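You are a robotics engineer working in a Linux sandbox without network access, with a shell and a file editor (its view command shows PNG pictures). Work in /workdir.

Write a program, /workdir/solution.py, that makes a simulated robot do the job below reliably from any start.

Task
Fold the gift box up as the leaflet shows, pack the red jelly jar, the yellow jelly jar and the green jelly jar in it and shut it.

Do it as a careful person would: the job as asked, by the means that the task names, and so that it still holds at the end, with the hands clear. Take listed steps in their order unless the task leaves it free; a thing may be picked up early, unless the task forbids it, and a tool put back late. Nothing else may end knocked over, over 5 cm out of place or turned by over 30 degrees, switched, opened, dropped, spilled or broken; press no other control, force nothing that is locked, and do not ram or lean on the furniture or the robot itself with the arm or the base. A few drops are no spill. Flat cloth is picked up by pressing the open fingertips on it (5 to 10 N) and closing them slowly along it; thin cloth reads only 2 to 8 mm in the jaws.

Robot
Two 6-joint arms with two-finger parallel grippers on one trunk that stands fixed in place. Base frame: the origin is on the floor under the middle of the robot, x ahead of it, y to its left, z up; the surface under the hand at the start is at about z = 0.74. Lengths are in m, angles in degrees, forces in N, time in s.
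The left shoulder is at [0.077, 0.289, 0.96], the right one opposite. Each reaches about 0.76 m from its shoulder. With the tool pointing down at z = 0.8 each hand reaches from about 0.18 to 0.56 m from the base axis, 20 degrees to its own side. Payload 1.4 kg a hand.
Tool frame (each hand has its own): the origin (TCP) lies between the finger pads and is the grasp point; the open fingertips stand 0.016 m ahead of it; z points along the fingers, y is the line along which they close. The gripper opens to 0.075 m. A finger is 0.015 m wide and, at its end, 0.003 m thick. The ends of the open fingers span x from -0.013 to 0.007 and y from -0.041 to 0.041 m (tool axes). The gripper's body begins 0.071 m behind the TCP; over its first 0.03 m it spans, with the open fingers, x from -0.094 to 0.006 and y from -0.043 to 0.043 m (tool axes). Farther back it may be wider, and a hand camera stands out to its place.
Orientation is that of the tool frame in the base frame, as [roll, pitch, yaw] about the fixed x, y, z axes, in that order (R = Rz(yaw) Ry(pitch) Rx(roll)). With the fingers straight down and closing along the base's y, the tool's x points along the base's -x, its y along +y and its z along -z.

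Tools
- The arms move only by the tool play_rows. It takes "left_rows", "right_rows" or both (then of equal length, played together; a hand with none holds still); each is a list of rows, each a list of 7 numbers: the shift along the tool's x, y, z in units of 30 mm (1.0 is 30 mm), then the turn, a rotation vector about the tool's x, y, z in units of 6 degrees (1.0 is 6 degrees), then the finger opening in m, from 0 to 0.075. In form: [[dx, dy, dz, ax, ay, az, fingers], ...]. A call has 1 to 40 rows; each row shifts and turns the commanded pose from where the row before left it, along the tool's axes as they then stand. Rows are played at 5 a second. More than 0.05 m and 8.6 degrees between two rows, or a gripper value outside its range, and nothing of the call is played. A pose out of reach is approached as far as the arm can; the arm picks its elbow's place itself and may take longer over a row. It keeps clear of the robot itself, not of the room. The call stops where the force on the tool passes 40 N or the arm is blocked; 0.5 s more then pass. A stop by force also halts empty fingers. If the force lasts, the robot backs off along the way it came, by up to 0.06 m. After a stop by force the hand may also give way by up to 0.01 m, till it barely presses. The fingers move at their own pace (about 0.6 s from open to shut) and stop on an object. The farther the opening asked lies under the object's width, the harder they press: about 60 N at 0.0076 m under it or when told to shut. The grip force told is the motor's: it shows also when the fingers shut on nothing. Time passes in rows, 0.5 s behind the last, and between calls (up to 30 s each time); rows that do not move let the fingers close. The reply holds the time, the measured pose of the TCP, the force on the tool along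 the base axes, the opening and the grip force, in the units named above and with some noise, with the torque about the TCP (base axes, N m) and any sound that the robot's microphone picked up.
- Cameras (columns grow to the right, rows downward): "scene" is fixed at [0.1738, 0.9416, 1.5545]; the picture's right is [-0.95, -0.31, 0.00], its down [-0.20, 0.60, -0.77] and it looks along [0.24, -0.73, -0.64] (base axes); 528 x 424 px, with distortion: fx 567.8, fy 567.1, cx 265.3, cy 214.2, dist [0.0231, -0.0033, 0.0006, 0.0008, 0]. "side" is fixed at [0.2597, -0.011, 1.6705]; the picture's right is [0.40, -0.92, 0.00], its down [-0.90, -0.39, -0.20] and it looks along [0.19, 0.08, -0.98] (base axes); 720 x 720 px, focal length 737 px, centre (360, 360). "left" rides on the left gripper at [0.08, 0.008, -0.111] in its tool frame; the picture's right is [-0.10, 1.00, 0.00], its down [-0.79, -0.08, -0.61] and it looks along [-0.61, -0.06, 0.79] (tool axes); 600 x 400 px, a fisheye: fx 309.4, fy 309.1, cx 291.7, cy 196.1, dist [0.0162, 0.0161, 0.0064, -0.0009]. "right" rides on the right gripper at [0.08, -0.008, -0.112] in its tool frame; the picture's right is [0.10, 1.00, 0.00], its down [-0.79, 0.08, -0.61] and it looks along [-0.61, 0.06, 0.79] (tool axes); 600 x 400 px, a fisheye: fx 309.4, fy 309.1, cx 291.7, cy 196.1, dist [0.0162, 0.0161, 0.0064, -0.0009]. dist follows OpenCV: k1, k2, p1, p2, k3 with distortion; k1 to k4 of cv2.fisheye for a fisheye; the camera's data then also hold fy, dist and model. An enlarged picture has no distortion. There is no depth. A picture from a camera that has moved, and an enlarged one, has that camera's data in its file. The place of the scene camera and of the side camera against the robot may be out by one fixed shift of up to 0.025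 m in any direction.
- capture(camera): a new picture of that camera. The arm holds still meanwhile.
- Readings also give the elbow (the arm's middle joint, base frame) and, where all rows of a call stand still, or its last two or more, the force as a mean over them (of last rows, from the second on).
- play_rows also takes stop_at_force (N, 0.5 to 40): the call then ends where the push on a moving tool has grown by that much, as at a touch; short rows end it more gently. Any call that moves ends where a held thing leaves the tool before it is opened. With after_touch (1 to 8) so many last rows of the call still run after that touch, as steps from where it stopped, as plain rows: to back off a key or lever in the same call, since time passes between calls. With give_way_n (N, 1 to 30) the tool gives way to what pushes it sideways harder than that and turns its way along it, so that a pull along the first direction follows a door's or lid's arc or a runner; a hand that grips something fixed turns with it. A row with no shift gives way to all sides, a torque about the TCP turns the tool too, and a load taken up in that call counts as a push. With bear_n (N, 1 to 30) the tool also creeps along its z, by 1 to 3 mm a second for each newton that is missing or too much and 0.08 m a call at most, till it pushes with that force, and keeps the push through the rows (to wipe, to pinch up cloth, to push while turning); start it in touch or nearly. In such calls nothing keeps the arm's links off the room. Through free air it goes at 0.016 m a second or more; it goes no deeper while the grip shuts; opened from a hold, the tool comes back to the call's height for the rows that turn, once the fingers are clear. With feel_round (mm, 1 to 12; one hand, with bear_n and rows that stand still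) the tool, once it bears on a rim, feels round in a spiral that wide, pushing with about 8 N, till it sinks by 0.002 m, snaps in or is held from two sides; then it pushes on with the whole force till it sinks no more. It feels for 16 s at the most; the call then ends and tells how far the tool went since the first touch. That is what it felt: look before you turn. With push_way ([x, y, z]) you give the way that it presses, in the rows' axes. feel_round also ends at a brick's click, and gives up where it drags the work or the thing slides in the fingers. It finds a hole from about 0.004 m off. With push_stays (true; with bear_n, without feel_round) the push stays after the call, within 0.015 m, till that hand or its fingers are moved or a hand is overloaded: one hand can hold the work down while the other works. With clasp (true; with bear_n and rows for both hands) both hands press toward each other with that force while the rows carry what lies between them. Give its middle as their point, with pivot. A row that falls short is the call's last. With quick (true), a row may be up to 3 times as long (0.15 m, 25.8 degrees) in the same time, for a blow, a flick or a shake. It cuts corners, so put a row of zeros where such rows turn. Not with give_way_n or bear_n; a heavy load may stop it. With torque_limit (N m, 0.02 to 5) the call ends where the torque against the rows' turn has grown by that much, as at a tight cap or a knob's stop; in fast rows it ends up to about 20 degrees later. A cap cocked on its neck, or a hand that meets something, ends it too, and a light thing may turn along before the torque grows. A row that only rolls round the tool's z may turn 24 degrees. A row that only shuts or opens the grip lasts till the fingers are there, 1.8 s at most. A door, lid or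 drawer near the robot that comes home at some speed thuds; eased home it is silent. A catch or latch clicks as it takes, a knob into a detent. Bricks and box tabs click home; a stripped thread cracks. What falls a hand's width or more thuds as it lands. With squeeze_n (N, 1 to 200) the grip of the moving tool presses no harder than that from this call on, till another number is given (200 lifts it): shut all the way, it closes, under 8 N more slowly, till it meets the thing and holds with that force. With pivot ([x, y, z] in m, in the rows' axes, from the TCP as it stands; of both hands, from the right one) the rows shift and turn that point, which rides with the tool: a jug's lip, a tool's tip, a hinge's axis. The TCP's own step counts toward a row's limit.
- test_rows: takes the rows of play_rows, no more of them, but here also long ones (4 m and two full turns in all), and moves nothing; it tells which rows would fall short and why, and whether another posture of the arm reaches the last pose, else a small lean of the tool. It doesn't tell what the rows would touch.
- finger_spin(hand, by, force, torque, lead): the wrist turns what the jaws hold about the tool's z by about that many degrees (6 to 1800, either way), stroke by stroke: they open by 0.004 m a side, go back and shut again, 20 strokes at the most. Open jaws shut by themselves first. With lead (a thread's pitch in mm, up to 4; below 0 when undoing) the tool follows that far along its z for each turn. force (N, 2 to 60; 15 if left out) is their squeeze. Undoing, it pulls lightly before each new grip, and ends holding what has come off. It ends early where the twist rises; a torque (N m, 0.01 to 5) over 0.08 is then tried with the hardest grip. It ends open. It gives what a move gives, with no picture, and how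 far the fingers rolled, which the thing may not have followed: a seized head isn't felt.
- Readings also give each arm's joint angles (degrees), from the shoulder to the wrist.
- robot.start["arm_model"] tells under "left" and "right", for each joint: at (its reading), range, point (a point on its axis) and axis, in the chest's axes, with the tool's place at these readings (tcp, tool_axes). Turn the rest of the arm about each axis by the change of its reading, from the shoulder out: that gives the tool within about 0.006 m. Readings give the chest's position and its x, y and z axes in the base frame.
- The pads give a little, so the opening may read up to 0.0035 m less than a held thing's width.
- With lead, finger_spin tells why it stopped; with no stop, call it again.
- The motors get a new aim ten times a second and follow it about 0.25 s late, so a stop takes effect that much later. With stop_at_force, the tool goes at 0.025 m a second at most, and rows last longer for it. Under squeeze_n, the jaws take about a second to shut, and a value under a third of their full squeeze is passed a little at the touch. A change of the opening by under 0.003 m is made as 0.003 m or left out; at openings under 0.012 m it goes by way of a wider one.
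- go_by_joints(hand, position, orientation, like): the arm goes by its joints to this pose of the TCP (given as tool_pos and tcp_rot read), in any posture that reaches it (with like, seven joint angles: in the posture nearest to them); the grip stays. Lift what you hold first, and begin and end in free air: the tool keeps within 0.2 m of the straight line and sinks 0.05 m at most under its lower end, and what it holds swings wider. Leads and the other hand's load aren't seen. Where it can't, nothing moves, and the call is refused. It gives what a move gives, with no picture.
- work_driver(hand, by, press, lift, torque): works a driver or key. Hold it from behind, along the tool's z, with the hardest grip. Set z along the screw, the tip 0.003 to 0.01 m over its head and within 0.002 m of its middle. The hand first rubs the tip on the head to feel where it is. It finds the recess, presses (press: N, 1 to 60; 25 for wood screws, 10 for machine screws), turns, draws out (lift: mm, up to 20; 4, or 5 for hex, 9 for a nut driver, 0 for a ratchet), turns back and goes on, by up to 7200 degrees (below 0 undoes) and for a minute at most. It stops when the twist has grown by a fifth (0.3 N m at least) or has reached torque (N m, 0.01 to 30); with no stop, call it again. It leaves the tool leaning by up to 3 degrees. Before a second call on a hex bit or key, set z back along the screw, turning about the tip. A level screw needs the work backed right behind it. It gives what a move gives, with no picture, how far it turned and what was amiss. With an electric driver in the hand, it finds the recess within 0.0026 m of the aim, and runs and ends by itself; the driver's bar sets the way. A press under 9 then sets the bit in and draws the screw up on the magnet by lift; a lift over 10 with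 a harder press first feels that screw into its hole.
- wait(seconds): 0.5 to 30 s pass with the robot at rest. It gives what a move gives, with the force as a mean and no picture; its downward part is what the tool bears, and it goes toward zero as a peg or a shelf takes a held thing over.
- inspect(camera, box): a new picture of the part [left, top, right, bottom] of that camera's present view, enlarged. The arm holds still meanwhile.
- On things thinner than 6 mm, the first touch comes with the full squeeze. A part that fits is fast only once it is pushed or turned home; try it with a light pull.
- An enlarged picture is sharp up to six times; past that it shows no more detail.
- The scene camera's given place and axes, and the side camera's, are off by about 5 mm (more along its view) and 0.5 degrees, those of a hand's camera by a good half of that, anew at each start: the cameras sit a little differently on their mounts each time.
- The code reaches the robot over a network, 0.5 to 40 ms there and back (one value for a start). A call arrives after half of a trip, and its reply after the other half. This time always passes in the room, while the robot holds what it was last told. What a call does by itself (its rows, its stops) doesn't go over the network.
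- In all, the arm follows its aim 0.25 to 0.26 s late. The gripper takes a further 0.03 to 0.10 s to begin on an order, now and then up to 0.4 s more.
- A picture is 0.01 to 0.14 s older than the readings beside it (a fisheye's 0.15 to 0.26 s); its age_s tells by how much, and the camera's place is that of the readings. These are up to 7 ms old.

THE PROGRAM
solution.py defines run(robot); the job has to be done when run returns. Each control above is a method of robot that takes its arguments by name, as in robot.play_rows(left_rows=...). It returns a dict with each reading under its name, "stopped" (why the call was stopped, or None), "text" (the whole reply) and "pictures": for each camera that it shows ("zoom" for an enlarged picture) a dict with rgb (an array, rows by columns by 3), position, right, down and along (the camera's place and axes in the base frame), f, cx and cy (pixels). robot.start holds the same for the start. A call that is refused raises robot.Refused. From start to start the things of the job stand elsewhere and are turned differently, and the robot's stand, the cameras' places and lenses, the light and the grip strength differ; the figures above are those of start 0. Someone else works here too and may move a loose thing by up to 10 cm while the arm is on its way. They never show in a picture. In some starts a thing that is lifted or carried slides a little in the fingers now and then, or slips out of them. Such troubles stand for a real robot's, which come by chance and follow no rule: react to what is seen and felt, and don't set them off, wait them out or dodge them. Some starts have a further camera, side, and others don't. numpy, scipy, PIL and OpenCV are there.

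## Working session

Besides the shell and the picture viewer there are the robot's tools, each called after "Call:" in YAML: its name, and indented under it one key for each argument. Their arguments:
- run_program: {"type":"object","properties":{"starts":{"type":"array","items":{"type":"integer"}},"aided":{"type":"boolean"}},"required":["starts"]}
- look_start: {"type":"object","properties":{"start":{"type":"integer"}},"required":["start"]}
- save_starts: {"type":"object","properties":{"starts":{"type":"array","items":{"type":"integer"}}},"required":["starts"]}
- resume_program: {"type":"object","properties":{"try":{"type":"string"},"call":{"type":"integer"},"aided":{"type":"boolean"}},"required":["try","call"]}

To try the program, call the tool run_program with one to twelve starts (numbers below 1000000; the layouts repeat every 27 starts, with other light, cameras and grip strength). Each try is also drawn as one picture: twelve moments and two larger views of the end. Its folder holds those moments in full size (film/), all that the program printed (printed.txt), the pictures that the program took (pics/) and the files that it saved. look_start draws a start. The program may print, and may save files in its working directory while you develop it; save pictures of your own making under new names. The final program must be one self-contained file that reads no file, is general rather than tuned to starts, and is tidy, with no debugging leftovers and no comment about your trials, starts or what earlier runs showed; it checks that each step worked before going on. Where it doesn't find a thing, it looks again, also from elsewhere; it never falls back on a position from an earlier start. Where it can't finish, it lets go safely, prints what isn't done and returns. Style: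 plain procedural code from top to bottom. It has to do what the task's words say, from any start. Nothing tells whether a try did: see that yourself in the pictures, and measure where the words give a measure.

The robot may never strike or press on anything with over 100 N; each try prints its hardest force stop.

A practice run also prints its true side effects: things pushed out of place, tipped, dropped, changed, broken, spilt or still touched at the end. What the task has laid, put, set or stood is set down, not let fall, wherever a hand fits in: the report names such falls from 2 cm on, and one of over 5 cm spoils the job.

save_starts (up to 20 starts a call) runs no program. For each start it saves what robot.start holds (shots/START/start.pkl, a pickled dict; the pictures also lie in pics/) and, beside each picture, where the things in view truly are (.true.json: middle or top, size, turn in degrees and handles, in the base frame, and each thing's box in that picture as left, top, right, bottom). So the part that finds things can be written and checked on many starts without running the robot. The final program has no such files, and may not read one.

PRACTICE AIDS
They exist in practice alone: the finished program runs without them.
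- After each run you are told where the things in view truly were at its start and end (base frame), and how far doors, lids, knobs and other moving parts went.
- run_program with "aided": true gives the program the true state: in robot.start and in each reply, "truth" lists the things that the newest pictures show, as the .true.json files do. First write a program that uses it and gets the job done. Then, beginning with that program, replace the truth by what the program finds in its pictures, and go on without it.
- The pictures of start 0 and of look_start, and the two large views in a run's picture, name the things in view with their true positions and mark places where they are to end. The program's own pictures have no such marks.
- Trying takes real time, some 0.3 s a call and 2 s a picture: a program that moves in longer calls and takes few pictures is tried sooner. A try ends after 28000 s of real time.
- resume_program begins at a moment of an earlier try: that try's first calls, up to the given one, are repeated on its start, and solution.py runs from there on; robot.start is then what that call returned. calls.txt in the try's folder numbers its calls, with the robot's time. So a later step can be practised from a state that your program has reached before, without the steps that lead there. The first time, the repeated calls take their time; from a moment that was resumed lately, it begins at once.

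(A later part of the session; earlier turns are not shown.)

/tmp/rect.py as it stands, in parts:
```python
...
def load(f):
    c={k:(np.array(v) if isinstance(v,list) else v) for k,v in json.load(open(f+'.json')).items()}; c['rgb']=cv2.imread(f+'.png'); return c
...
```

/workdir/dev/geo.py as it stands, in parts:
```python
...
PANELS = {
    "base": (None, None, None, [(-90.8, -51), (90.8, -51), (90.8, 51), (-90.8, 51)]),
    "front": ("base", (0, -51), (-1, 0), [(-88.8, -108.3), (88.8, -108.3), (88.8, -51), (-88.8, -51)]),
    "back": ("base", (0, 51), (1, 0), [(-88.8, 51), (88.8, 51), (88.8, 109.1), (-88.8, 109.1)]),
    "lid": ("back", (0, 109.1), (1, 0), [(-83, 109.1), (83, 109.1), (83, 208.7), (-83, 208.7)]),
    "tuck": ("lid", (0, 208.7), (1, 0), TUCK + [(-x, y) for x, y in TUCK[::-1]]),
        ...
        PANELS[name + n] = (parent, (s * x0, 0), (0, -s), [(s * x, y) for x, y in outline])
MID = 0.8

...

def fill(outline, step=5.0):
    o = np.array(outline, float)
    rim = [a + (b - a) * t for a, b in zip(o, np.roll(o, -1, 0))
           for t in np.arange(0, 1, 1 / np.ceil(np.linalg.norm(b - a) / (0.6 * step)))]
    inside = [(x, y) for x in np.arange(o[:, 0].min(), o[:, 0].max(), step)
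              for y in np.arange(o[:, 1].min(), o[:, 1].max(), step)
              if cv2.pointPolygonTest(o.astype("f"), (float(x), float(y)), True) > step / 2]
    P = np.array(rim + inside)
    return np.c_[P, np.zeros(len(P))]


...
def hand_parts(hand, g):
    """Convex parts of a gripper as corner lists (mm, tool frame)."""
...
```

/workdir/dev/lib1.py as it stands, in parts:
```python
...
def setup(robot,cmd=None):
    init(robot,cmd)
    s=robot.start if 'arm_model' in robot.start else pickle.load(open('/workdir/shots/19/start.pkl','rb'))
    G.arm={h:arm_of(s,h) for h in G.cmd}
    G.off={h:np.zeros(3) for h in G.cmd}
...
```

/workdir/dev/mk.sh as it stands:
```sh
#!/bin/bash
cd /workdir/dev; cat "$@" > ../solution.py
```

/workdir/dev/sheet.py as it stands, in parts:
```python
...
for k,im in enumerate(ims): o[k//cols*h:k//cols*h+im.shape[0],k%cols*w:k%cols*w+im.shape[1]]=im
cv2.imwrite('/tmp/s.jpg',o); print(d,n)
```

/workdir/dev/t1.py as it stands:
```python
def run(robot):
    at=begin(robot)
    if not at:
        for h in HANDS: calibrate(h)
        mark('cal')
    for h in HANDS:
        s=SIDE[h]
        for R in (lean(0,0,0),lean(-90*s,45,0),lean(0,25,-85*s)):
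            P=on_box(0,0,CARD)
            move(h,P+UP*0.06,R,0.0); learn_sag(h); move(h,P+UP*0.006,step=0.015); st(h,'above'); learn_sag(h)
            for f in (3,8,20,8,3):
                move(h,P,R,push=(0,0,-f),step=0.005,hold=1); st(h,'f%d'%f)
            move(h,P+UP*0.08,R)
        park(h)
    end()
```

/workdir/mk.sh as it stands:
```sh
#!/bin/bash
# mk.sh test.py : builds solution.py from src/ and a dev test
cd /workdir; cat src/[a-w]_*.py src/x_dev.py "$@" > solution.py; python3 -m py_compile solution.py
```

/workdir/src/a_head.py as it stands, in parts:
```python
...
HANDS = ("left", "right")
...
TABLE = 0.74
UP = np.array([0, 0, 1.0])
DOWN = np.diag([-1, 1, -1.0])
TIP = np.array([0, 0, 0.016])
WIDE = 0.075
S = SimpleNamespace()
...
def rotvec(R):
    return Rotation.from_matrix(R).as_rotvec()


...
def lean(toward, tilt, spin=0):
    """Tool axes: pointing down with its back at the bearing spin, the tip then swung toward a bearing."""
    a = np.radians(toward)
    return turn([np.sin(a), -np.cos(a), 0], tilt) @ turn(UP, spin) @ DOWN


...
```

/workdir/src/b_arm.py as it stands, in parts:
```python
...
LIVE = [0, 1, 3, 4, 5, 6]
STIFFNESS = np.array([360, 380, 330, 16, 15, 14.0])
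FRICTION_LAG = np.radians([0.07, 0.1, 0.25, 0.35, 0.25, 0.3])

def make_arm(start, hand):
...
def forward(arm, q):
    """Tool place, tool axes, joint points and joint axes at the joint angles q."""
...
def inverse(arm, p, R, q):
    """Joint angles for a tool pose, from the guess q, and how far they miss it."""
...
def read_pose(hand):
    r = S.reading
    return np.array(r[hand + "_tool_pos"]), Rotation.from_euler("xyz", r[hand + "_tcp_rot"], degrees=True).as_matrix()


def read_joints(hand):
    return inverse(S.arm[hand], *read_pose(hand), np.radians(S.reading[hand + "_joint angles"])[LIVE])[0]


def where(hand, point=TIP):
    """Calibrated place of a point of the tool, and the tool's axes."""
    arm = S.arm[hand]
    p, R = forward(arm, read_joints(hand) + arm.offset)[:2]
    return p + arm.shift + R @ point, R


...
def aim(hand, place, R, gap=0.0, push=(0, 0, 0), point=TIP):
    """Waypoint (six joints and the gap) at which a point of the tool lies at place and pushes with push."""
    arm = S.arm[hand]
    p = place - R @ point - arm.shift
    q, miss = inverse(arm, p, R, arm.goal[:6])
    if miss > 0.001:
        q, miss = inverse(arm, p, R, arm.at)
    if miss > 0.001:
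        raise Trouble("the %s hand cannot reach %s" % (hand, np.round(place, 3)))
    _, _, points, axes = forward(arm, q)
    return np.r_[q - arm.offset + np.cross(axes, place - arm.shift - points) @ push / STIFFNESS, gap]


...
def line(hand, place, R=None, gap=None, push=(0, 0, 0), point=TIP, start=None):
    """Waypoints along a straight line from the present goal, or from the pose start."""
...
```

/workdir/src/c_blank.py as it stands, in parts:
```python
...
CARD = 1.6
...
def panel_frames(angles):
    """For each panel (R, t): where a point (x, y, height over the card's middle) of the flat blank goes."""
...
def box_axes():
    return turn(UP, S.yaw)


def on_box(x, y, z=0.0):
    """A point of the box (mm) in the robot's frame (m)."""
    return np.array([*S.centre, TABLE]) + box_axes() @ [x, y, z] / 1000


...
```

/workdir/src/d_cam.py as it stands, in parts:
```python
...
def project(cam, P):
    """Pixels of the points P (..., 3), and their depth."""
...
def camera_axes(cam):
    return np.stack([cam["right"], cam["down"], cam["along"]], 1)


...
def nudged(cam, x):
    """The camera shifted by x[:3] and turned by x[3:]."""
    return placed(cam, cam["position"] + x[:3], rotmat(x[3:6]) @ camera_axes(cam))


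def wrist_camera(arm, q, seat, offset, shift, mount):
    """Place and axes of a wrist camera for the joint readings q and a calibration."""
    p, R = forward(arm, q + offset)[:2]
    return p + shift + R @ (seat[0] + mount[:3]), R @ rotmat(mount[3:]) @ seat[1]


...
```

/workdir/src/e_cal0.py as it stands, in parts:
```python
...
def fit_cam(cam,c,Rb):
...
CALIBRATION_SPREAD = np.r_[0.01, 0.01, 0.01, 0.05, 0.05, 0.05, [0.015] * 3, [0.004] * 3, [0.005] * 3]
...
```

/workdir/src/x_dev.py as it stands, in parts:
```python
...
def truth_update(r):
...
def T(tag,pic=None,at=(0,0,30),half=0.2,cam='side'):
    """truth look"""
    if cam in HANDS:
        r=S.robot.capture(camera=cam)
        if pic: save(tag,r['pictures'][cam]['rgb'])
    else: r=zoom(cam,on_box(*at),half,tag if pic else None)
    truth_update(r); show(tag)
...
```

Call:
run_program:
  starts: [19]
  aided: true

```text
start 19: the program crashed; ended at 70 s after 62 calls; force stops 0; side effects: none; picture: runs/025_start19/film.png
truly, at the start (base frame, m): gift box middle [0.478, 0.036, 0.741], turned -84.0 degrees; red jelly jar middle [0.467, -0.251, 0.761], turned 82.0 degrees; gift box inside top [0.482, 0.036, 0.742], turned -84.0 degrees; yellow jelly jar middle [0.615, -0.329, 0.761], turned 88.0 degrees; green jelly jar middle [0.62, -0.232, 0.761], turned -156.0 degrees; gift box front wall middle [0.399, 0.027, 0.741], turned to 0.0 degrees (shut 90.0, open 0.0); gift box left front ear middle [0.389, 0.138, 0.741], turned to -0.0 degrees (shut 90.0, open 0.0); gift box right inner wall middle [0.497, -0.145, 0.741], turned to -0.0 degrees (shut 90.0, open 0.0); gift box right front ear middle [0.411, -0.083, 0.741], turned to -0.0 degrees (shut 90.0, open 0.0); gift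 box right wall top middle [0.493, -0.115, 0.741], turned to -0.0 degrees (shut 90.0, open 0.0); gift box right outer wall middle [0.49, -0.084, 0.741], turned to -0.0 degrees (shut 90.0, open 0.0); gift box left outer wall middle [0.466, 0.155, 0.741], turned to -0.0 degrees (shut 90.0, open 0.0); gift box left wall top middle [0.462, 0.186, 0.741], turned to -0.0 degrees (shut 90.0, open 0.0); gift box left inner wall middle [0.459, 0.216, 0.741], turned to -0.0 degrees (shut 90.0, open 0.0); gift box right back ear middle [0.567, -0.066, 0.741], turned to 0.0 degrees (shut 90.0, open 0.0); gift box back wall middle [0.558, 0.044, 0.741], turned to -0.0 degrees (shut 90.0, open 0.0)
truly, at the end (base frame, m): gift box middle [0.478, 0.036, 0.741], turned -84.0 degrees; red jelly jar middle [0.467, -0.251, 0.761], turned 82.0 degrees; gift box inside top [0.482, 0.036, 0.742], turned -84.0 degrees; yellow jelly jar middle [0.615, -0.329, 0.761], turned 88.0 degrees; green jelly jar middle [0.62, -0.232, 0.761], turned -156.0 degrees; gift box left inner wall middle [0.459, 0.216, 0.741], turned to -0.0 degrees (shut 90.0, open 0.0); gift box left front ear middle [0.389, 0.138, 0.741], turned to -0.0 degrees (shut 90.0, open 0.0); gift box left wall top middle [0.462, 0.186, 0.741], turned to -0.0 degrees (shut 90.0, open 0.0); gift box left outer wall middle [0.466, 0.155, 0.741], turned to -0.0 degrees (shut 90.0, open 0.0); cross bar middle [0.508, 0.639, 0.748], turned 0.0 degrees; gift box right inner wall middle [0.497, -0.145, 0.741], turned to -0.0 degrees (shut 90.0, open 0.0); gift box right front ear middle [0.411, -0.083, 0.741], turned to -0.0 degrees (shut 90.0, open 0.0); gift box right wall top middle [0.493, -0.115, 0.741], turned to -0.0 degrees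 (shut 90.0, open 0.0); gift box left back ear middle [0.544, 0.154, 0.741], turned to 0.0 degrees (shut 90.0, open 0.0)
truly, parts that move: gift box front wall turns from 90 (shut) to 0 (open) degrees: 0 at the start, 0 to 0 on the way, 0 at the end; gift box left front ear turns from 90 (shut) to 0 (open) degrees: -0 at the start, -0 to -0 on the way, -0 at the end; gift box right inner wall turns from 90 (shut) to 0 (open) degrees: -0 at the start, -0 to -0 on the way, -0 at the end; gift box right front ear turns from 90 (shut) to 0 (open) degrees: -0 at the start, -0 to -0 on the way, -0 at the end; gift box right wall top turns from 90 (shut) to 0 (open) degrees: -0 at the start, -0 to -0 on the way, -0 at the end; gift box right outer wall turns from 90 (shut) to 0 (open) degrees: -0 at the start, -0 to -0 on the way, -0 at the end; gift box left outer wall turns from 90 (shut) to 0 (open) degrees: -0 at the start, -0 to -0 on the way, -0 at the end; gift box left wall top turns from 90 (shut) to 0 (open) degrees: -0 at the start, -0 to -0 on the way, -0 at the end
 [0.4 0.1 0.3] [ 0.08 -0.09 -0.11] 172 0.09 0.37
left [0.1 2.8 0.2] [-0.27 -0.06  0.06] 142 0.1 0.45
left [-1.7  0.4 -0.6] [ 0.02 -0.22 -0.09] 142 0.09 0.47
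left [ 0.2 -1.1 -0.6] [-0.12 -0.32  0.05] 157 0.12 0.5
left [-0.1 -0.8  0.4] [ 0.26 -0.08  0.08] 161 0.13 0.49
left [0.6 0.2 1.9] [-0.11  0.13 -0.08] 191 0.15 0.5
left [ 0.7 -0.1  1.5] [-0.02  0.02 -0.05] 162 0.09 0.51
left [ 1.  -2.1  0.3] [ 0.17  0.01 -0.15] 165 0.1 0.56
left [ 0.536  0.014 -0.151 -3.267  1.404  0.972] [-14.612   1.489  -0.688] [0.116 0.413 4.711] [-0.146 -0.223 -0.014]
right [-3.8 -6.  -0.7] [ 2.87 -2.52  0.8 ] 173 0.16 0.07
right [1.4 1.9 0.9] [ 0.29  0.07 -0.23] 152 0.13 0.58
right [ 2.2 -1.3 -0.5] [ 0.25  0.1  -0.33] 160 0.13 0.71
right [-1.9 -0.7 -0.7] [-0.23 -0.31  0.07] 149 0.2 0.75
right [ 0.5 -2.  -1.1] [ 0.06  0.14 -0.09] 148 0.18 0.75
right [-0.6 -0.9 -1.4] [ 0.08 -0.06 -0.03] 144 0.16 0.71
right [0.3 0.9 0.1] [ 0.04  0.03 -0.15] 167 0.15 0.68
right [-0.9  0.9  1.4] [-0.71 -0.23  0.01] 109 0.08 0.71
right [-1.   1.2  0.8] [-0.39 -0.    0.05] 192 0.15 0.73
right [-1.  -0.3 -0.5] [-0.2  -0.3   0.25] 170 0.13 0.76
right [ 0.4 -0.9 -1.6] [-0.13 -0.28 -0.18] 140 0.15 0.76
right [-0.   0.7  0.6] [-0.35  0.2   0.01] 179 0.14 0.75
right [-1.5 -1.2 -1.1] [-0.11 -0.16  0.13] 140 0.15 0.74
right [ 2.6 -1.9  1.7] [0.11 0.26 0.14] 127 0.21 0.75
right [-0.769  0.139 -0.212 -3.439 -1.881 -1.039] [-12.795  -1.639  -0.346] [ 2.088 -2.008 -5.942] [0.114 0.049 0.01 ]
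== STAGE cal try 025_start19 call 62 clock 70.3
Traceback (most recent call last):
  File "solution.py", line 540, in run
    move(h,P+UP*0.06,R,0.0); learn_sag(h); move(h,P+UP*0.006,step=0.015); st(h,'above'); learn_sag(h)
    ~~~~^^^^^^^^^^^^^^^^^^^
  File "solution.py", line 204, in move
    return play({hand: line(hand, place, R, gap, push, point)}, **options)
                       ~~~~^^^^^^^^^^^^^^^^^^^^^^^^^^^^^^^^^^
  File "solution.py", line 199, in line
    return [aim(hand, p0 + (place - p0) * t, R0 @ rotmat(swing * t), gap, push, point)
            ~~~^^^^^^^^^^^^^^^^^^^^^^^^^^^^^^^^^^^^^^^^^^^^^^^^^^^^^^^^^^^^^^^^^^^^^^^
  File "solution.py", line 133, in aim
    raise Trouble("the %s hand cannot reach %s" % (hand, np.round(place, 3)))
<run_path>.Trouble: the left hand cannot reach [0.478 0.036 0.802]
```

```bash
cd /workdir; sed -i 's/P=on_box(0,0,CARD)/P=on_box(-70*s,-60,CARD)/' dev/t1.py; ./mk.sh dev/t1.py
```

```text
(no output)
```

Call:
resume_program:
  try: "025_start19"
  call: 62
  aided: true

```text
start 19: the program ran to its end; ended at 151 s after 50 calls; force stops 0; side effects: none; picture: runs/026_start19/film.png
truly, at the start (base frame, m): gift box middle [0.478, 0.036, 0.741], turned -84.0 degrees; red jelly jar middle [0.467, -0.251, 0.761], turned 82.0 degrees; gift box inside top [0.482, 0.036, 0.742], turned -84.0 degrees; yellow jelly jar middle [0.615, -0.329, 0.761], turned 88.0 degrees; green jelly jar middle [0.62, -0.232, 0.761], turned -156.0 degrees; gift box front wall middle [0.399, 0.027, 0.741], turned to 0.0 degrees (shut 90.0, open 0.0); gift box left front ear middle [0.389, 0.138, 0.741], turned to -0.0 degrees (shut 90.0, open 0.0); gift box right inner wall middle [0.497, -0.145, 0.741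], turned to -0.0 degrees (shut 90.0, open 0.0); gift box right front ear middle [0.411, -0.083, 0.741], turned to -0.0 degrees (shut 90.0, open 0.0); gift box right wall top middle [0.493, -0.115, 0.741], turned to -0.0 degrees (shut 90.0, open 0.0); gift box right outer wall middle [0.49, -0.084, 0.741], turned to -0.0 degrees (shut 90.0, open 0.0); gift box left outer wall middle [0.466, 0.155, 0.741], turned to -0.0 degrees (shut 90.0, open 0.0); gift box left wall top middle [0.462, 0.186, 0.741], turned to -0.0 degrees (shut 90.0, open 0.0); gift box left inner wall middle [0.459, 0.216, 0.741], turned to -0.0 degrees (shut 90.0, open 0.0); gift box right back ear middle [0.567, -0.066, 0.741], turned to 0.0 degrees (shut 90.0, open 0.0); gift box back wall middle [0.558, 0.044, 0.741], turned to -0.0 degrees (shut 90.0, open 0.0)
truly, at the end (base frame, m): gift box middle [0.479, 0.035, 0.741], turned -84.0 degrees; red jelly jar middle [0.467, -0.251, 0.761], turned 82.0 degrees; gift box inside top [0.483, 0.036, 0.742], turned -84.0 degrees; yellow jelly jar middle [0.615, -0.329, 0.761], turned 88.0 degrees; green jelly jar middle [0.62, -0.232, 0.761], turned -156.0 degrees; gift box left inner wall middle [0.46, 0.216, 0.741], turned to -0.0 degrees (shut 90.0, open 0.0); gift box left wall top middle [0.464, 0.186, 0.741], turned to -0.0 degrees (shut 90.0, open 0.0); gift box left front ear middle [0.39, 0.137, 0.741], turned to 0.1 degrees (shut 90.0, open 0.0); gift box left outer wall middle [0.467, 0.155, 0.741], turned to 0.0 degrees (shut 90.0, open 0.0); cross bar middle [0.508, 0.639, 0.748], turned 0.0 degrees; gift box right inner wall middle [0.498, -0.145, 0.741], turned to -0.0 degrees (shut 90.0, open 0.0); gift box right front ear middle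 [0.413, -0.083, 0.741], turned to 0.1 degrees (shut 90.0, open 0.0); gift box right wall top middle [0.495, -0.115, 0.741], turned to -0.0 degrees (shut 90.0, open 0.0); gift box left back ear middle [0.546, 0.154, 0.741], turned to 0.0 degrees (shut 90.0, open 0.0)
truly, parts that move: gift box front wall turns from 90 (shut) to 0 (open) degrees: 0 at the start, 0 to 0.1 on the way, 0 at the end; gift box left front ear turns from 90 (shut) to 0 (open) degrees: -0 at the start, -0 to 0.1 on the way, 0.1 at the end; gift box right inner wall turns from 90 (shut) to 0 (open) degrees: -0 at the start, -0 to -0 on the way, -0 at the end; gift box right front ear turns from 90 (shut) to 0 (open) degrees: -0 at the start, -0 to 0.1 on the way, 0.1 at the end; gift box right wall top turns from 90 (shut) to 0 (open) degrees: -0 at the start, -0 to -0 on the way, -0 at the end; gift box right outer wall turns from 90 (shut) to 0 (open) degrees: -0 at the start, -0 to 0.1 on the way, 0 at the end; gift box left outer wall turns from 90 (shut) to 0 (open) degrees: -0 at the start, -0 to 0.1 on the way, 0 at the end; gift box left wall top turns from 90 (shut) to 0 (open) degrees: -0 at the start, -0 to -0 on the way, -0 at the end
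0
   f20 l box [-73.6 -66.3  -3.1] err [24.3  0.5 16. ] [ 1.6 -6.4  0.2] F [-1.1 -0.5 18.5] M [0.08, -0.1, 0.01] open 0.0
   f8 l box [-71.6 -64.2  -0.7] err [7.7 0.4 6.5] [ 0.9 -2.1  0. ] F [-1.   0.4  4.5] M [0.02, -0.08, -0.01] open 0.0
   f3 l box [-70.3 -62.    0.9] err [ 2.5 -0.2  2.7] [ 0.6 -0.6  0.1] F [-0.6  1.2  0.3] M [0.0, 0.0, 0.03] open 0.0
   above r box [ 68.4 -60.4   6.6] err [-0.6  1.6 -1. ] [ 0.1 -0.  -0. ] F [-1.1 -1.1  1. ] M [-0.02, -0.02, 0.0] open 0.0
   f3 r box [ 70.2 -59.7  -0.2] err [-0.5  0.4  0.5] [-0.1  0.2 -0.1] F [-1.6 -1.3  2.1] M [-0.01, 0.04, 0.04] open 0.0
   f8 r box [ 70.8 -59.3  -0.8] err [-1.3  0.6  3.6] [ 0.2  0.6 -0.2] F [-0.3 -0.3  9. ] M [0.01, 0.02, -0.02] open 0.0
   f20 r box [ 72.  -59.4  -2.7] err [-4.5  1.4 10.7] [ 0.6  1.7 -0.3] F [-0.9 -0.1 18.7] M [0.05, -0.02, -0.01] open 0.0
   f8 r box [ 70.3 -59.6  -0.4] err [-1.7  1.1  4. ] [ 0.1  0.6 -0.1] F [1.4 1.2 6.5] M [0.01, -0.02, 0.0] open 0.0
   f3 r box [ 69.7 -59.9   0.3] err [-0.7  0.8  1. ] [-0.1  0.3 -0.1] F [-1.3 -0.5  0.4] M [0.02, -0.01, 0.01] open 0.0
   above r box [ 71.1 -59.8   7. ] err [ 0.3 -1.1 -0.6] [ 0.   0.2 -0. ] F [-0.7 -0.1  0.8] M [-0.03, -0.01, 0.02] open 0.0
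   f3 r box [ 71.5 -60.5   0.1] err [-0.3  2.1  3.9] [ 0.9 -0.   0.1] F [ 0.  -1.5  3.9] M [-0.01, 0.0, 0.0] open 0.0
   f8 r box [ 72.  -60.6  -1.4] err [-0.   7.9 11.1] [3.3 0.6 0.2] F [-0.9 -2.7  8.8] M [0.1, -0.04, 0.01] open 0.0
   f20 r box [ 73.1 -61.   -3.5] err [ 1.  23.3 28.9] [9.2 1.6 0.5] F [-0.5 -1.  19.5] M [0.13, -0.07, -0.02] open 0.0
   f8 r box [ 72.1 -60.2  -0.7] err [ 0.4  7.9 11.9] [3.7 1.  0.1] F [-1.5 -0.3  5.9] M [0.05, -0.02, 0.02] open 0.0
   f3 r box [ 70.9 -59.7   0.9] err [0.4 2.8 4.7] [1.5 0.6 0. ] F [-1.  -0.7  2.3] M [0.02, 0.02, 0.04] open 0.0
   above r box [ 69.2 -60.2   8.6] err [-0.2  0.8  1. ] [ 0.1 -0.1  0.1] F [0.4 0.1 0.7] M [-0.01, 0.02, 0.01] open 0.0
   f3 r box [ 69.6 -63.    0. ] err [1.2 0.4 2.1] [-0.1 -0.5  0.1] F [-0.7  0.   3.6] M [-0.02, 0.0, -0.02] open 0.0
   f8 r box [ 70.2 -63.8  -0.9] err [7.8 0.6 7. ] [-0.4 -2.2  0. ] F [-1.  -1.6  6.6] M [0.01, -0.02, -0.01] open 0.0
   f20 r box [ 72.3 -65.4  -2.8] err [24.4  0.4 18.2] [-1.2 -6.6 -0.1] F [ 0.1  1.3 15. ] M [-0.05, -0.13, 0.01] open 0.0
   f8 r box [ 70.5 -62.9  -0.4] err [8.7 0.3 7.5] [-0.5 -2.6  0. ] F [-0.2  0.   4.9] M [-0.05, -0.05, -0.02] open 0.0
   f3 r box [ 68.5 -60.2   1.9] err [3.9 1.8 3.9] [-0.3 -0.8  0.1] F [-0.3 -0.3 -0.7] M [-0.01, -0.03, -0.03] open 0.0
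```

```bash
cd /workdir; cat > dev/off.py <<'E'
import glob
for f in sorted(glob.glob('/workdir/src/[a-x]_*.py')): exec(compile(open(f).read(),f,'exec'))
E
cat > /tmp/a.py <<'E'
exec(open('/workdir/dev/off.py').read())
D=[]
for run in ('024_start19','024_start7','024_start5'):
    s,o=pickle.load(open(f'/workdir/runs/{run}/cal.pkl','rb'))
    S.angle={}; truth_update(s)
    import json
    calls=sorted(glob.glob(f'/workdir/runs/{run}/pics/*_left.json'))
    for h in HANDS:
        arm=make_arm(s,h); c0=s['pictures'][h]; S.reading=s; p,R=read_pose(h)
        seat=R.T@(c0['position']-p),R.T@camera_axes(c0); views=[]; qp=arm.at
        for cam,n,r in o:
            if cam!=h: continue
            c=r['pictures'][h]; Rt=camera_axes(c)@seat[1].T; U,_,V=np.linalg.svd(Rt); Rt=U@V; pt=c['position']-Rt@seat[0]
            q,_=inverse(arm,pt,Rt,arm.at)
            x,H,n,rms=fit_cam(c,on_box(0,0),box_axes())
            c={**nudged(c,x),'q':q,'seat':seat,'dir':np.sign(q-qp)}; del c['rgb']; qp=q
            if n>60 and rms<0.4: views.append((c,np.linalg.inv(H+np.eye(6))))
        D.append((run,h,arm,views))
pickle.dump(D,open('/tmp/D.pkl','wb'))
E
python3 /tmp/a.py
cat > /tmp/b.py <<'E'
exec(open('/workdir/dev/off.py').read())
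D=pickle.load(open('/tmp/D.pkl','rb'))
def grav(arm,q):
    p,R,pts,ax=forward(arm,q)
    ms=[(1.2,(pts[1]+pts[2])/2,1),(1.0,(pts[2]+pts[3])/2,2),(0.4,pts[4],3),(0.4,pts[5],4),(0.7,p+R@[-0.035,0,-0.11],5)]
    return np.array([sum(m*9.8*np.cross(c-pts[i],-UP)@ax[i] for m,c,j in ms if j>=i) for i in range(6)])
for model in ('off','grav','sign','dir','grav+sign','grav+dir'):
  print(model)
  for run,h,arm,views in D:
    g=[grav(arm,c['q']) for c,_ in views]
    Ws=[np.linalg.cholesky(np.linalg.inv(C+np.diag([0.0005]*3+[0.002]*3)**2)).T for c,C in views]
    sp=np.r_[CALIBRATION_SPREAD,np.array([.002,.002,.002,.02,.02,.02])*(1 if 'grav' in model else 1e-6),[0.01 if 'sign' in model else 1e-9]*6,[0.01 if 'dir' in model else 1e-9]*6]
    def res(x):
        out=[]
        for (c,_),t in zip(views,g):
            p,R=wrist_camera(arm,c['q'],c['seat'],x[:6]+x[15:21]*t+x[21:27]*np.tanh(t/0.1)+x[27:33]*c['dir'],x[6:9],x[9:15])
            out.append(np.r_[p-c['position'],rotvec(R@camera_axes(c).T)])
        return np.array(out)
    f=least_squares(lambda y:np.r_[y,np.concatenate([W@r for W,r in zip(Ws,res(y*sp))])],np.zeros(33)); x=f.x*sp; r=res(x)
    print('  ',run[4:],h[0],len(views),'chi %.2f'%np.sqrt(np.mean(f.fun[33:]**2)),'mm %.2f deg %.3f'%(np.sqrt((r[:,:3]**2).sum(1).mean())*1000,np.degrees(np.sqrt((r[:,3:]**2).sum(1).mean()))),*[np.round(v,2) for k,v in (('grav',np.degrees(x[15:21])),('sign',np.degrees(x[21:27])),('dir',np.degrees(x[27:33]))) if k in model])
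print(np.array(g).std(0),np.array(g).mean(0))
E
python3 /tmp/b.py
```

```text
off
   start19 l 16 chi 0.83 mm 1.60 deg 0.303
   start19 r 15 chi 3.36 mm 3.72 deg 0.816
   start7 l 16 chi 1.01 mm 1.76 deg 0.308
   start7 r 16 chi 0.89 mm 1.92 deg 0.229
   start5 l 16 chi 0.91 mm 1.65 deg 0.294
   start5 r 16 chi 0.80 mm 2.42 deg 0.455
grav
   start19 l 16 chi 0.74 mm 1.48 deg 0.296 [-0.    0.04  0.02  0.45  0.03  0.42]
   start19 r 15 chi 3.09 mm 3.59 deg 0.698 [-0.    0.04 -0.37 -1.9   0.57  0.25]
   start7 l 16 chi 0.94 mm 1.73 deg 0.274 [-0.    0.04  0.07  0.19 -0.29 -0.35]
   start7 r 16 chi 0.85 mm 1.89 deg 0.217 [-0.    0.02  0.04  0.25  0.5  -0.36]
   start5 l 16 chi 0.76 mm 1.57 deg 0.283 [-0.    0.03  0.11  0.55  1.12  0.45]
   start5 r 16 chi 0.74 mm 2.34 deg 0.419 [-0.    0.02 -0.05  0.52  0.66 -0.23]
sign
   start19 l 16 chi 0.77 mm 1.53 deg 0.291 [ 0.    0.13 -0.08  0.21  0.    0.19]
   start19 r 15 chi 2.13 mm 3.55 deg 0.366 [ 0.    0.84 -0.57 -6.75  0.19 -0.28]
   start7 l 16 chi 1.00 mm 1.76 deg 0.294 [-0.   -0.17  0.18  0.09 -0.07 -0.15]
   start7 r 16 chi 0.87 mm 1.90 deg 0.218 [ 0.    0.13  0.19  0.11  0.11 -0.16]
   start5 l 16 chi 0.76 mm 1.54 deg 0.249 [0.   0.07 0.04 0.35 0.14 0.36]
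   start5 r 16 chi 0.77 mm 2.33 deg 0.430 [-0.    0.15 -0.03  0.37  0.09 -0.07]
dir
   start19 l 16 chi 0.75 mm 1.54 deg 0.261 [-0.01 -0.01 -0.01 -0.03 -0.05 -0.12]
   start19 r 15 chi 3.01 mm 3.56 deg 0.793 [-0.04 -0.01  0.28 -0.01 -0.23  0.1 ]
   start7 l 16 chi 0.93 mm 1.65 deg 0.281 [-0.02 -0.1  -0.07 -0.06 -0.   -0.09]
   start7 r 16 chi 0.86 mm 1.87 deg 0.219 [-0.03 -0.05 -0.06 -0.05 -0.04 -0.01]
   start5 l 16 chi 0.78 mm 1.57 deg 0.256 [-0.03 -0.04 -0.12 -0.17 -0.13 -0.06]
   start5 r 16 chi 0.73 mm 2.36 deg 0.425 [ 0.03 -0.06 -0.06 -0.07 -0.07  0.  ]
grav+sign
   start19 l 16 chi 0.73 mm 1.46 deg 0.294 [ 0.    0.04  0.02  0.3  -0.22  0.07] [ 0.   -0.18 -0.14  0.12  0.05  0.14]
   start19 r 15 chi 2.08 mm 3.47 deg 0.370 [-0.    0.07 -0.36  0.18 -0.15 -0.07] [ 0.    0.36  0.13 -6.6   0.21 -0.19]
   start7 l 16 chi 0.93 mm 1.70 deg 0.270 [-0.    0.06  0.06  0.16 -0.04 -0.07] [-0.   -0.68  0.09  0.05 -0.05 -0.18]
   start7 r 16 chi 0.85 mm 1.89 deg 0.219 [ 0.    0.03  0.03  0.28  0.06 -0.08] [ 0.   -0.1   0.15  0.04  0.11 -0.19]
   start5 l 16 chi 0.71 mm 1.54 deg 0.259 [-0.    0.02  0.07  0.27  1.15  0.13] [ 0.   -0.14 -0.09  0.26 -0.02  0.29]
   start5 r 16 chi 0.73 mm 2.34 deg 0.417 [-0.    0.02 -0.04  0.5   0.58 -0.05] [-0.    0.04 -0.06  0.06  0.02 -0.12]
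grav+dir
   start19 l 16 chi 0.65 mm 1.42 deg 0.261 [-0.    0.05  0.01  0.45 -0.2  -0.08] [ 0.   -0.04 -0.03 -0.01 -0.07 -0.11]
   start19 r 15 chi 2.48 mm 3.54 deg 0.597 [ 0.    0.18 -0.5  -2.67  0.01  0.39] [-0.04  0.28  0.8   0.13 -0.17  0.09]
   start7 l 16 chi 0.86 mm 1.61 deg 0.249 [-0.    0.05  0.05  0.11 -0.32 -0.7 ] [-0.03 -0.09 -0.04 -0.04 -0.03 -0.09]
   start7 r 16 chi 0.83 mm 1.85 deg 0.211 [-0.    0.03  0.03  0.33  0.44 -0.41] [-0.02 -0.06 -0.05 -0.04 -0.02 -0.01]
   start5 l 16 chi 0.67 mm 1.53 deg 0.270 [-0.    0.04  0.1   0.47  0.62  0.21] [-0.01 -0.05 -0.08 -0.11 -0.1  -0.07]
   start5 r 16 chi 0.69 mm 2.36 deg 0.410 [ 0.    0.03 -0.03  0.46  0.29 -0.15] [ 0.03 -0.07 -0.07 -0.04 -0.06  0.01]
[0.    1.396 0.162 0.214 0.114 0.016] [ 0.    10.067  5.17   0.448  0.014 -0.001]
```

```bash
cd /workdir; python3 - <<'E'
import re
p='src/a_head.py'; s=open(p).read(); s=s.replace('TIP = np.array([0, 0, 0.016])','TIP = np.array([0, 0, 0.015])'); open(p,'w').write(s)
p='src/b_arm.py'; s=open(p).read()
s=s.replace('''STIFFNESS = np.array([360, 380, 330, 16, 15, 14.0])
''','''MOTOR_GIVE = 1 / np.array([360, 380, 330, 16, 15, 14.0])
GEAR_GIVE = 1 / np.array([1400, 1400, 1400, 130, 130, 130.0])
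''')
s=s.replace('''    return np.r_[q - arm.offset + np.cross(axes, place - arm.shift - points) @ push / STIFFNESS, gap]''','''    torque = np.cross(axes, place - arm.shift - points) @ push
    return np.r_[q - arm.offset + torque * (MOTOR_GIVE + GEAR_GIVE), gap]''')
s=s.replace('''    arm = S.arm[hand]
    p, R = forward(arm, read_joints(hand) + arm.offset)[:2]
    return p + arm.shift + R @ point, R
''','''    arm, q = S.arm[hand], read_joints(hand)
    yielded = (q - arm.goal[:6]) / MOTOR_GIVE * GEAR_GIVE
    p, R = forward(arm, q + yielded + arm.offset)[:2]
    return p + arm.shift + R @ point, R
''')
open(p,'w').write(s)
E
cat > dev/pl.py <<'E'
exec(open('/workdir/dev/off.py').read())
from scipy.spatial import ConvexHull
import functools, itertools
_s=pickle.load(open('/workdir/shots/19/start.pkl','rb')); S.reading=_s
S.arm={h:make_arm(_s,h) for h in HANDS}
for h in HANDS: S.arm[h].goal=np.r_[S.arm[h].at,0]; S.arm[h].shift=np.zeros(3)
S.angle={}
exec(open('/workdir/dev/geo.py').read().split('MID = 0.8')[1].split('def fill')[1].join(['def fill','']))
@functools.lru_cache(None)
def hulls(hand,g):
    return {k:(v,np.unique(np.round(ConvexHull(v).equations,5),axis=0)) for k,v in hand_parts(hand,g).items()}
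def link_balls(arm,q):
    p,R,pts,ax=forward(arm,q); B=[]
    def cap(a,b,r):
        n=int(np.linalg.norm(b-a)/0.025)+2
        B.append(np.c_[np.linspace(a,b,n),np.full(n,r)])
    cap(pts[1],pts[2],0.04); cap(pts[2],pts[3],0.04)
    cap(pts[3]-0.02*ax[3],pts[3]+0.02*ax[3],0.04)
    cap(pts[3],pts[4],0.036); cap(pts[4],pts[4]-ax[4]*0.04,0.035)
    return np.vstack(B)
@functools.lru_cache(None)
def hand_cloud(hand,g):
    out=[]
    for k,(v,_) in hulls(hand,g).items():
        for s in ConvexHull(v).simplices:
            a,b,c=v[s]; n=int(max(np.linalg.norm(a-b),np.linalg.norm(a-c),np.linalg.norm(c-b))/14)+1
            out+= [a+(b-a)*i/n+(c-a)*j/n for i in range(n+1) for j in range(n+1-i)]
    out=np.array(out); _,i=np.unique(np.round(out/10),axis=0,return_index=True)
    return np.vstack([out[i]]+[v for v,_ in hulls(hand,g).values()])
def sdist(hand,g,p,R,P):
    L=(P-p)@R*1000
    return {k:(L@e[:,:3].T+e[:,3]).max(1) for k,(v,e) in hulls(hand,g).items()}
FILL={n:fill(p[3],7.0) for n,p in PANELS.items()}
FN=np.concatenate([[n]*len(v) for n,v in FILL.items()])
def cloud(ang):
    Fm=panel_frames(ang)
    return np.array([*S.centre,TABLE])+np.vstack([FILL[n]@Fm[n][0].T+Fm[n][1] for n in FILL])@box_axes().T/1000
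def solve(h,P,R,g=0.0,pt=TIP):
    arm=S.arm[h]; p=P-R@pt; q,miss=inverse(arm,p,R,arm.at)
    return SimpleNamespace(h=h,p=p,R=R,g=round(g,3),q=q,miss=miss)
def clear(o,C,touch=(),cap=30):
    """clearances (mm) of a solved hand; touch: panels that the fingertips may touch"""
    arm=S.arm[o.h]; out={}
    if o.miss>1e-3: return {'MISS':-100-o.miss*1000}
    m=np.degrees(np.minimum(o.q-arm.range[:,0],arm.range[:,1]-o.q)); m[2]-=15
    out['q%d'%(m.argmin()+1)]=m.min()
    o.balls=link_balls(arm,o.q); o.cloud=o.p+hand_cloud(o.h,o.g)/1000@o.R.T
    for k,(v,_) in hulls(o.h,o.g).items():
        if k[:3] not in('tip','mid'): out[k+'/table']=(o.p[2]+v@o.R[2]/1000).min()*1000-740
    Pb=np.vstack([np.c_[o.cloud,np.zeros(len(o.cloud))],o.balls[8:]]); out['BODY']=(np.maximum(Pb[:,0]-0.15,Pb[:,2]-0.895)-Pb[:,3]).min()*1000
    near=np.linalg.norm(C-o.p+o.R[:,2]*0.08,axis=1)<0.19; free=~np.isin(FN[near],touch)
    if near.any():
        for k,d in sdist(o.h,o.g,o.p,o.R,C[near]).items():
            if k[:3]=='tip': d=np.where(free,d+4,np.where(d<-2.5,d+2.5,99))
            if k[:3]=='mid': d=np.where(free,d+2,d+6)
            i=d.argmin(); out[k+'/'+FN[near][i]]=d[i]
    d=(np.linalg.norm(C[::3,None]-o.balls[10:,:3],axis=2)-o.balls[10:,3]).min(1)*1000; out['arm/'+FN[::3][d.argmin()]]=d.min()
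    return out
def worst(d,n=1):
    k=sorted(d,key=d.get); return d[k[0]],' '.join('%s %.0f'%(a,d[a]) for a in k[:n])
def pair(a,b):
    ds=[]
    for a,b in((a,b),(b,a)):
        ds.append(min(d.min() for d in sdist(a.h,a.g,a.p,a.R,b.cloud).values()))
        ds.append((np.linalg.norm(a.cloud[::2,None]-b.balls[:,:3],axis=2)-b.balls[:,3]).min()*1000)
    ds.append((np.linalg.norm(a.balls[:,None,:3]-b.balls[:,:3],axis=2)-b.balls[:,3]-a.balls[:,None,3]).min()*1000)
    return min(ds)
def draw(hands,ang,views=((0,90),(0,0),(-90,0),(-30,30)),size=350,span=0.5,tag=''):
    c,Rb=on_box(0,0),box_axes(); Fm=panel_frames(ang); faces=[]
    for n,(Q,t) in Fm.items():
        o=np.c_[np.array(PANELS[n][3],float),np.zeros(len(PANELS[n][3]))]
        m=o.mean(0)
        for a,b in zip(o,np.roll(o,-1,0)):
            faces.append((c+(np.array([a,b,m])@Q.T+t)@Rb.T/1000,(110,160,210),1))
    balls=[]
    for o in hands:
        for k,(v,e) in hulls(o.h,o.g).items():
            for s in ConvexHull(v).simplices: faces.append((o.p+v[s]/1000@o.R.T,(200,120,90) if o.h=='left' else (90,180,90),0))
        balls+=list(link_balls(S.arm[o.h],o.q))
    ims=[]
    for az,el in views:
        a,e=np.radians([az,el]); f=np.array([np.cos(a)*np.cos(e),np.sin(a)*np.cos(e),-np.sin(e)]); r=np.array([np.sin(a),-np.cos(a),0]); d=np.cross(f,r)
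        im=np.full((size,size,3),255,np.uint8); o=c+[0,0,0.08]
        px=lambda P:np.round(np.stack([(P-o)@r,(P-o)@d],-1)*size/span+size/2).astype(np.int32)
        if el==0: cv2.line(im,(0,int(px(c)[1])),(size,int(px(c)[1])),(0,0,0))
        items=[(P.mean(0)@f,P,col,k) for P,col,k in faces]+[(b[:3]@f,b,(190,190,190),2) for b in balls]
        for z,P,col,k in sorted(items,key=lambda t:-t[0]):
            if k==2: cv2.circle(im,tuple(map(int,px(P[:3]))),int(P[3]*size/span),col,1); continue
            n=np.cross(P[1]-P[0],P[2]-P[0]); n/=np.linalg.norm(n)+1e-12
            cv2.fillConvexPoly(im,px(P),tuple(float(x)*(0.55+0.45*abs(n@(f+0.5*d+0.3*r))/1.16) for x in col))
            if k: cv2.line(im,*[tuple(map(int,u)) for u in px(P[:2])],(0,0,120))
        cv2.putText(im,tag,(3,14),0,0.5,(0,0,255)); ims.append(im)
    return np.hstack(ims)
def rand_lean(rng,tmax=75,tmin=0): return (round(rng.uniform(-180,180)/5)*5,round(np.sqrt(rng.uniform(tmin**2,tmax**2))/5)*5,round(rng.uniform(-180,180)/5)*5)
def score(h,sits,cut=-1e9):
    """sits: iterable of (P,R,g,pt,cloud,touch)"""
    best=(99,''); os_=[]
    for i,(P,R,g,pt,C,touch) in enumerate(sits):
        o=solve(h,P,R,g,pt); w=worst(clear(o,C,touch)); os_.append(o)
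        if w[0]<best[0]: best=(w[0],'#%d %s'%(i,w[1]))
        if best[0]<cut: break
    return best[0],best[1],os_
def search(h,make,sample,n=600,cut=0,keep=40,seed=0,top=6,steps=None):
    rng=np.random.default_rng(seed); out={}
    for i in range(n):
        if out and i>n//3 and i%2:
            ks=sorted(out,key=lambda k:-out[k][0])[:keep]; k=ks[rng.integers(len(ks))]
            k=tuple(int(a+(5 if steps is None else steps[j])*rng.integers(-2,3)) for j,a in enumerate(k))
        else: k=tuple(int(a) for a in sample(rng))
        if k in out: continue
        sits=make(*k)
        if sits is None: continue
        r=score(h,sits,cut)
        if r[0]>=cut: out[k]=r
    ks=sorted(out,key=lambda k:-out[k][0])
    for k in ks[:top]: print('  ',h,k,'%.0f'%out[k][0],out[k][1])
    return [(k,*out[k]) for k in ks]
def best_pairs(A,B,n=40,top=6,cap=20):
    res=[]
    for a in A[:n]:
        for b in B[:n]:
            lim=min(a[1],b[1],cap)
            if len(res)>=top and lim<=res[top-1][0]: continue
            d=1e9
            for x,y in zip(a[3],itertools.cycle(b[3])):
                d=min(d,pair(x,y))
                if d<5: break
            res.append((min(lim,d-15),a[0],a[1],b[0],b[1],d,a,b)); res.sort(key=lambda r:-r[0])
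    for r in res[:top]: print('  PAIR %.0f'%r[0],r[1],'%.0f'%r[2],r[3],'%.0f'%r[4],'arms %.0f'%r[5])
    return res
E
cat > /tmp/a.py <<'E'
exec(open('/workdir/dev/pl.py').read())
S.centre=np.array([0.41,0.0]); S.yaw=0
t=time.time()
Cs=[cloud({'back':a,'lid':6,'tuck':20,'front':20}) for a in (142,125)]
def mk(a,t,s,x,y):
    if abs(x)>80 or abs(y)>42: return
    return [(on_box(x,y,CARD),lean(a,t,s),0.0,TIP,C,('base','front')) for C in Cs]
B=search('right',mk,lambda r:(*rand_lean(r,65,40),r.uniform(-80,80),r.uniform(-42,0)),n=3000,top=12)
print(time.time()-t)
E
python3 /tmp/a.py
```

```text
16.981748580932617
```

```bash
cd /workdir; cat > /tmp/a.py <<'E'
exec(open('/workdir/dev/pl.py').read())
S.yaw=0
for c,top in (((0.41,0.0),142),((0.41,0.0),130),((0.41,0.0),120),((0.38,0.06),142)):
    S.centre=np.array(c); print(c,top)
    Cs=[cloud({'back':a,'lid':5,'tuck':12,'front':20}) for a in (top,top-17)]
    def mk(a,t,s,x,y):
        if abs(x)>80 or abs(y)>42: return
        return [(on_box(x,y,CARD),lean(a,t,s),0.0,TIP,C,('base','front')) for C in Cs]
    B=search('right',mk,lambda r:(*rand_lean(r,65,40),r.uniform(-80,80),r.uniform(-42,0)),n=3000,top=5,cut=-25)
E
python3 /tmp/a.py
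```

```text
(0.41, 0.0) 142
   right (-45, 45, 10, -31, 35) 4 #0 tip-1/back 4
   right (-35, 50, 15, -21, 35) 3 #1 tip-1/back 3
   right (-35, 55, 10, -41, 35) 3 #0 tip-1/back 3
   right (-45, 50, -20, -46, 40) 3 #1 tip-1/back 3
   right (-55, 25, 0, -36, 40) 3 #0 tip-1/back 3
(0.41, 0.0) 130
   right (65, 45, -15, -68, -35) 13 #0 plate/tuck 13
   right (55, 45, -20, -63, -40) 12 #0 plate/tuck 12
   right (65, 45, -15, -73, -35) 11 #0 tip-1/outer- 11
   right (75, 45, -5, -68, -35) 11 #0 root-1/front ear- 11
   right (55, 45, -25, -53, -40) 10 #0 plate/front ear- 10
(0.41, 0.0) 120
   right (80, 35, -5, 25, -34) 21 #0 mid-1/front 21
   right (75, 35, -10, 35, -34) 20 #0 plate/front 20
   right (85, 35, 0, 40, -29) 20 #0 plate/tuck 20
   right (85, 35, 0, 35, -29) 20 #0 plate/tuck 20
   right (85, 35, 0, 30, -39) 19 #0 mid-1/front 19
(0.38, 0.06) 142
   right (-40, 30, 5, -66, 40) 3 #0 tip-1/back 3
   right (-40, 30, 0, -41, 40) 3 #0 tip-1/back 3
   right (-40, 30, 0, -51, 40) 3 #0 tip-1/back 3
   right (-40, 20, 5, -66, 35) 3 #1 tip-1/back 3
   right (-25, 25, 0, -41, 40) 3 #0 tip-1/back 3
```

```bash
cd /workdir; cat > /tmp/a.py <<'E'
exec(open('/workdir/dev/pl.py').read())
for z in (0.742,0.79,0.85,0.92,0.97):
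    ok=[]
    for rho in np.arange(0.1,0.6,0.01):
        o=solve('left',np.array([0.06+rho-0.0445,0.3,z]),DOWN)
        if o.miss<1e-4: ok.append((round(rho,2),np.degrees(o.q).round()))
    print(z,ok[0],ok[-1],ok[-3])
S.yaw=-90; S.centre=np.array([0.385,0.03])
print('holder under lid')
for top in (142,132,122):
    Cs=[cloud({'back':a,'lid':5,'tuck':0,'front':0}) for a in np.arange(top,top-41,-8)]
    def mk(a,t,s,x,y):
        if abs(x)>80 or abs(y)>42: return
        return [(on_box(x,y,CARD),lean(a,t,s),0.0,TIP,C,('base',)) for C in Cs]
    print(top);B=search('right',mk,lambda r:(r.uniform(0,120),r.uniform(40,65),r.uniform(-180,180),r.uniform(-80,80),r.uniform(-42,0)),n=2000,top=4,cut=-15)
print('front pinch')
C=cloud({})
for h in HANDS:
  for flip in (90,-90):
    for x in (-60,-30,30,60):
        r=[]
        for a in (0,20,30,40,50):
            R=lean(180,a,flip); pt=np.array([0,np.sign(R[0,1])*0.033,0.015])
            r.append(worst(clear(solve(h,on_box(x,-44,CARD),R,0.064,pt),C,list(PANELS)))[1])
        print(h,flip,x,r)
E
python3 /tmp/a.py
```

```text
0.742 (np.float64(0.1), array([ -0.,  -8., 174.,  13.,  90.,  -0.])) (np.float64(0.53), array([-0., 78., 30., 72., 90., -0.])) (np.float64(0.51), array([-0., 68., 50., 62., 90., -0.]))
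0.79 (np.float64(0.1), array([ -0., -28., 168.,  41.,  90.,  -0.])) (np.float64(0.52), array([-0., 70., 36., 75., 90., -0.])) (np.float64(0.5), array([-0., 61., 53., 66., 90., -0.]))
0.85 (np.float64(0.1), array([ -0., -39., 156.,  62.,  90.,  -0.])) (np.float64(0.51), array([-0., 65., 31., 84., 90., -0.])) (np.float64(0.49), array([-0., 55., 49., 75., 90., -0.]))
0.92 (np.float64(0.1), array([ -0., -41., 141.,  80.,  90.,  -0.])) (np.float64(0.47), array([-0., 50., 44., 86., 90., -0.])) (np.float64(0.45), array([-0., 42., 57., 81., 90., -0.]))
0.97 (np.float64(0.12), array([ -0., -34., 127.,  87.,  90.,  -0.])) (np.float64(0.42), array([-0., 35., 57., 88., 90., -0.])) (np.float64(0.4), array([-0., 29., 66., 84., 90., -0.]))
holder under lid
142
   right (47, 61, -21, 78, -37) -5 #0 root+1/wing+ -5
   right (52, 61, -36, 78, -37) -5 #0 plate/wing+ -5
   right (42, 56, -36, 78, -37) -5 #0 plate/wing+ -5
   right (-14, 48, 89, -70, -35) -6 #0 plate/wing- -6
132
   right (-10, 46, 86, -57, -31) 11 #0 plate/wing- 11
   right (-15, 51, 81, -52, -31) 9 #0 plate/table 9
   right (-5, 46, 91, -57, -31) 9 #0 BODY 9
   right (-20, 51, 76, -52, -31) 9 #0 plate/wing- 9
122
   right (-1, 41, 90, -27, -20) 20 #0 plate/wing- 20
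   right (11, 41, 98, -51, -20) 18 #0 plate/lid 18
   right (25, 38, 95, -60, -27) 17 #0 mid+1/front 17
   right (16, 41, 98, -61, -20) 17 #0 tip+1/outer- 17
front pinch
left 90 -60 ['MISS -120', 'q6 1', 'q6 5', 'q4 8', 'MISS -138']
left 90 -30 ['MISS -136', 'MISS -109', 'q6 2', 'q6 6', 'MISS -154']
left 90 30 ['MISS -163', 'MISS -134', 'MISS -117', 'q6 0', 'MISS -257']
left 90 60 ['MISS -174', 'MISS -145', 'MISS -128', 'MISS -122', 'MISS -236']
left -90 -60 ['mid+1/base 34', 'mid+1/base 27', 'q4 17', 'q4 1', 'MISS -256']
left -90 -30 ['mid+1/base 34', 'mid+1/base 27', 'q4 14', 'MISS -118', 'MISS -287']
left -90 30 ['mid+1/base 34', 'q4 21', 'q4 4', 'MISS -178', 'MISS -231']
left -90 60 ['mid+1/base 34', 'q4 15', 'MISS -164', 'MISS -184', 'MISS -225']
right 90 -60 ['q4 29', 'MISS -116', 'MISS -143', 'MISS -184', 'MISS -225']
right 90 -30 ['mid+1/front 34', 'q4 6', 'MISS -152', 'MISS -195', 'MISS -236']
right 90 30 ['mid+1/front 34', 'q4 20', 'q4 4', 'MISS -207', 'MISS -259']
right 90 60 ['mid+1/front 34', 'q4 25', 'q4 10', 'MISS -172', 'MISS -266']
right -90 -60 ['MISS -192', 'MISS -164', 'MISS -147', 'MISS -236', 'MISS -217']
right -90 -30 ['MISS -184', 'MISS -155', 'MISS -138', 'MISS -169', 'MISS -209']
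right -90 30 ['MISS -163', 'MISS -134', 'MISS -117', 'q6 0', 'MISS -265']
right -90 60 ['MISS -151', 'MISS -122', 'MISS -106', 'q6 3', 'MISS -181']
```

```bash
cd /workdir; cat > /tmp/a.py <<'E'
exec(open('/workdir/dev/pl.py').read())
ims=[]
for n in (3,14,17,2,8,22,0,19):
    s=pickle.load(open(f'/workdir/shots/{n}/start.pkl','rb')); c=s['pictures']['side']
    xs=np.arange(0.85,0.1,-0.002); ys=np.arange(0.35,-0.42,-0.002)
    P=np.stack(np.broadcast_arrays(xs[:,None],ys[None],0.74),-1)
    u=project(c,P)[0].astype('f'); im=cv2.remap(c['rgb'],u,None,cv2.INTER_LINEAR)[...,::-1]
    im=(255*np.clip(im/np.percentile(im,97),0,1)**0.8).astype(np.uint8).copy()
    px=lambda P:np.stack([(0.35-P[...,1])/0.002,(0.85-P[...,0])/0.002],-1).round().astype(np.int32)
    S.centre=np.array([0.37,0.03]); S.yaw=-90
    for k,p in PANELS.items(): cv2.polylines(im,[px(np.array([on_box(*a) for a in p[3]]))],True,(0,255,255))
    cv2.circle(im,tuple(map(int,px(on_box(0,45)))),114,(255,255,0))
    cv2.putText(im,str(n),(3,14),0,0.5,(0,0,255)); ims.append(im)
cv2.imwrite('/tmp/s.jpg',np.vstack([np.hstack(ims[:4]),np.hstack(ims[4:])]))
E
python3 /tmp/a.py
```

```text
(no output)
```

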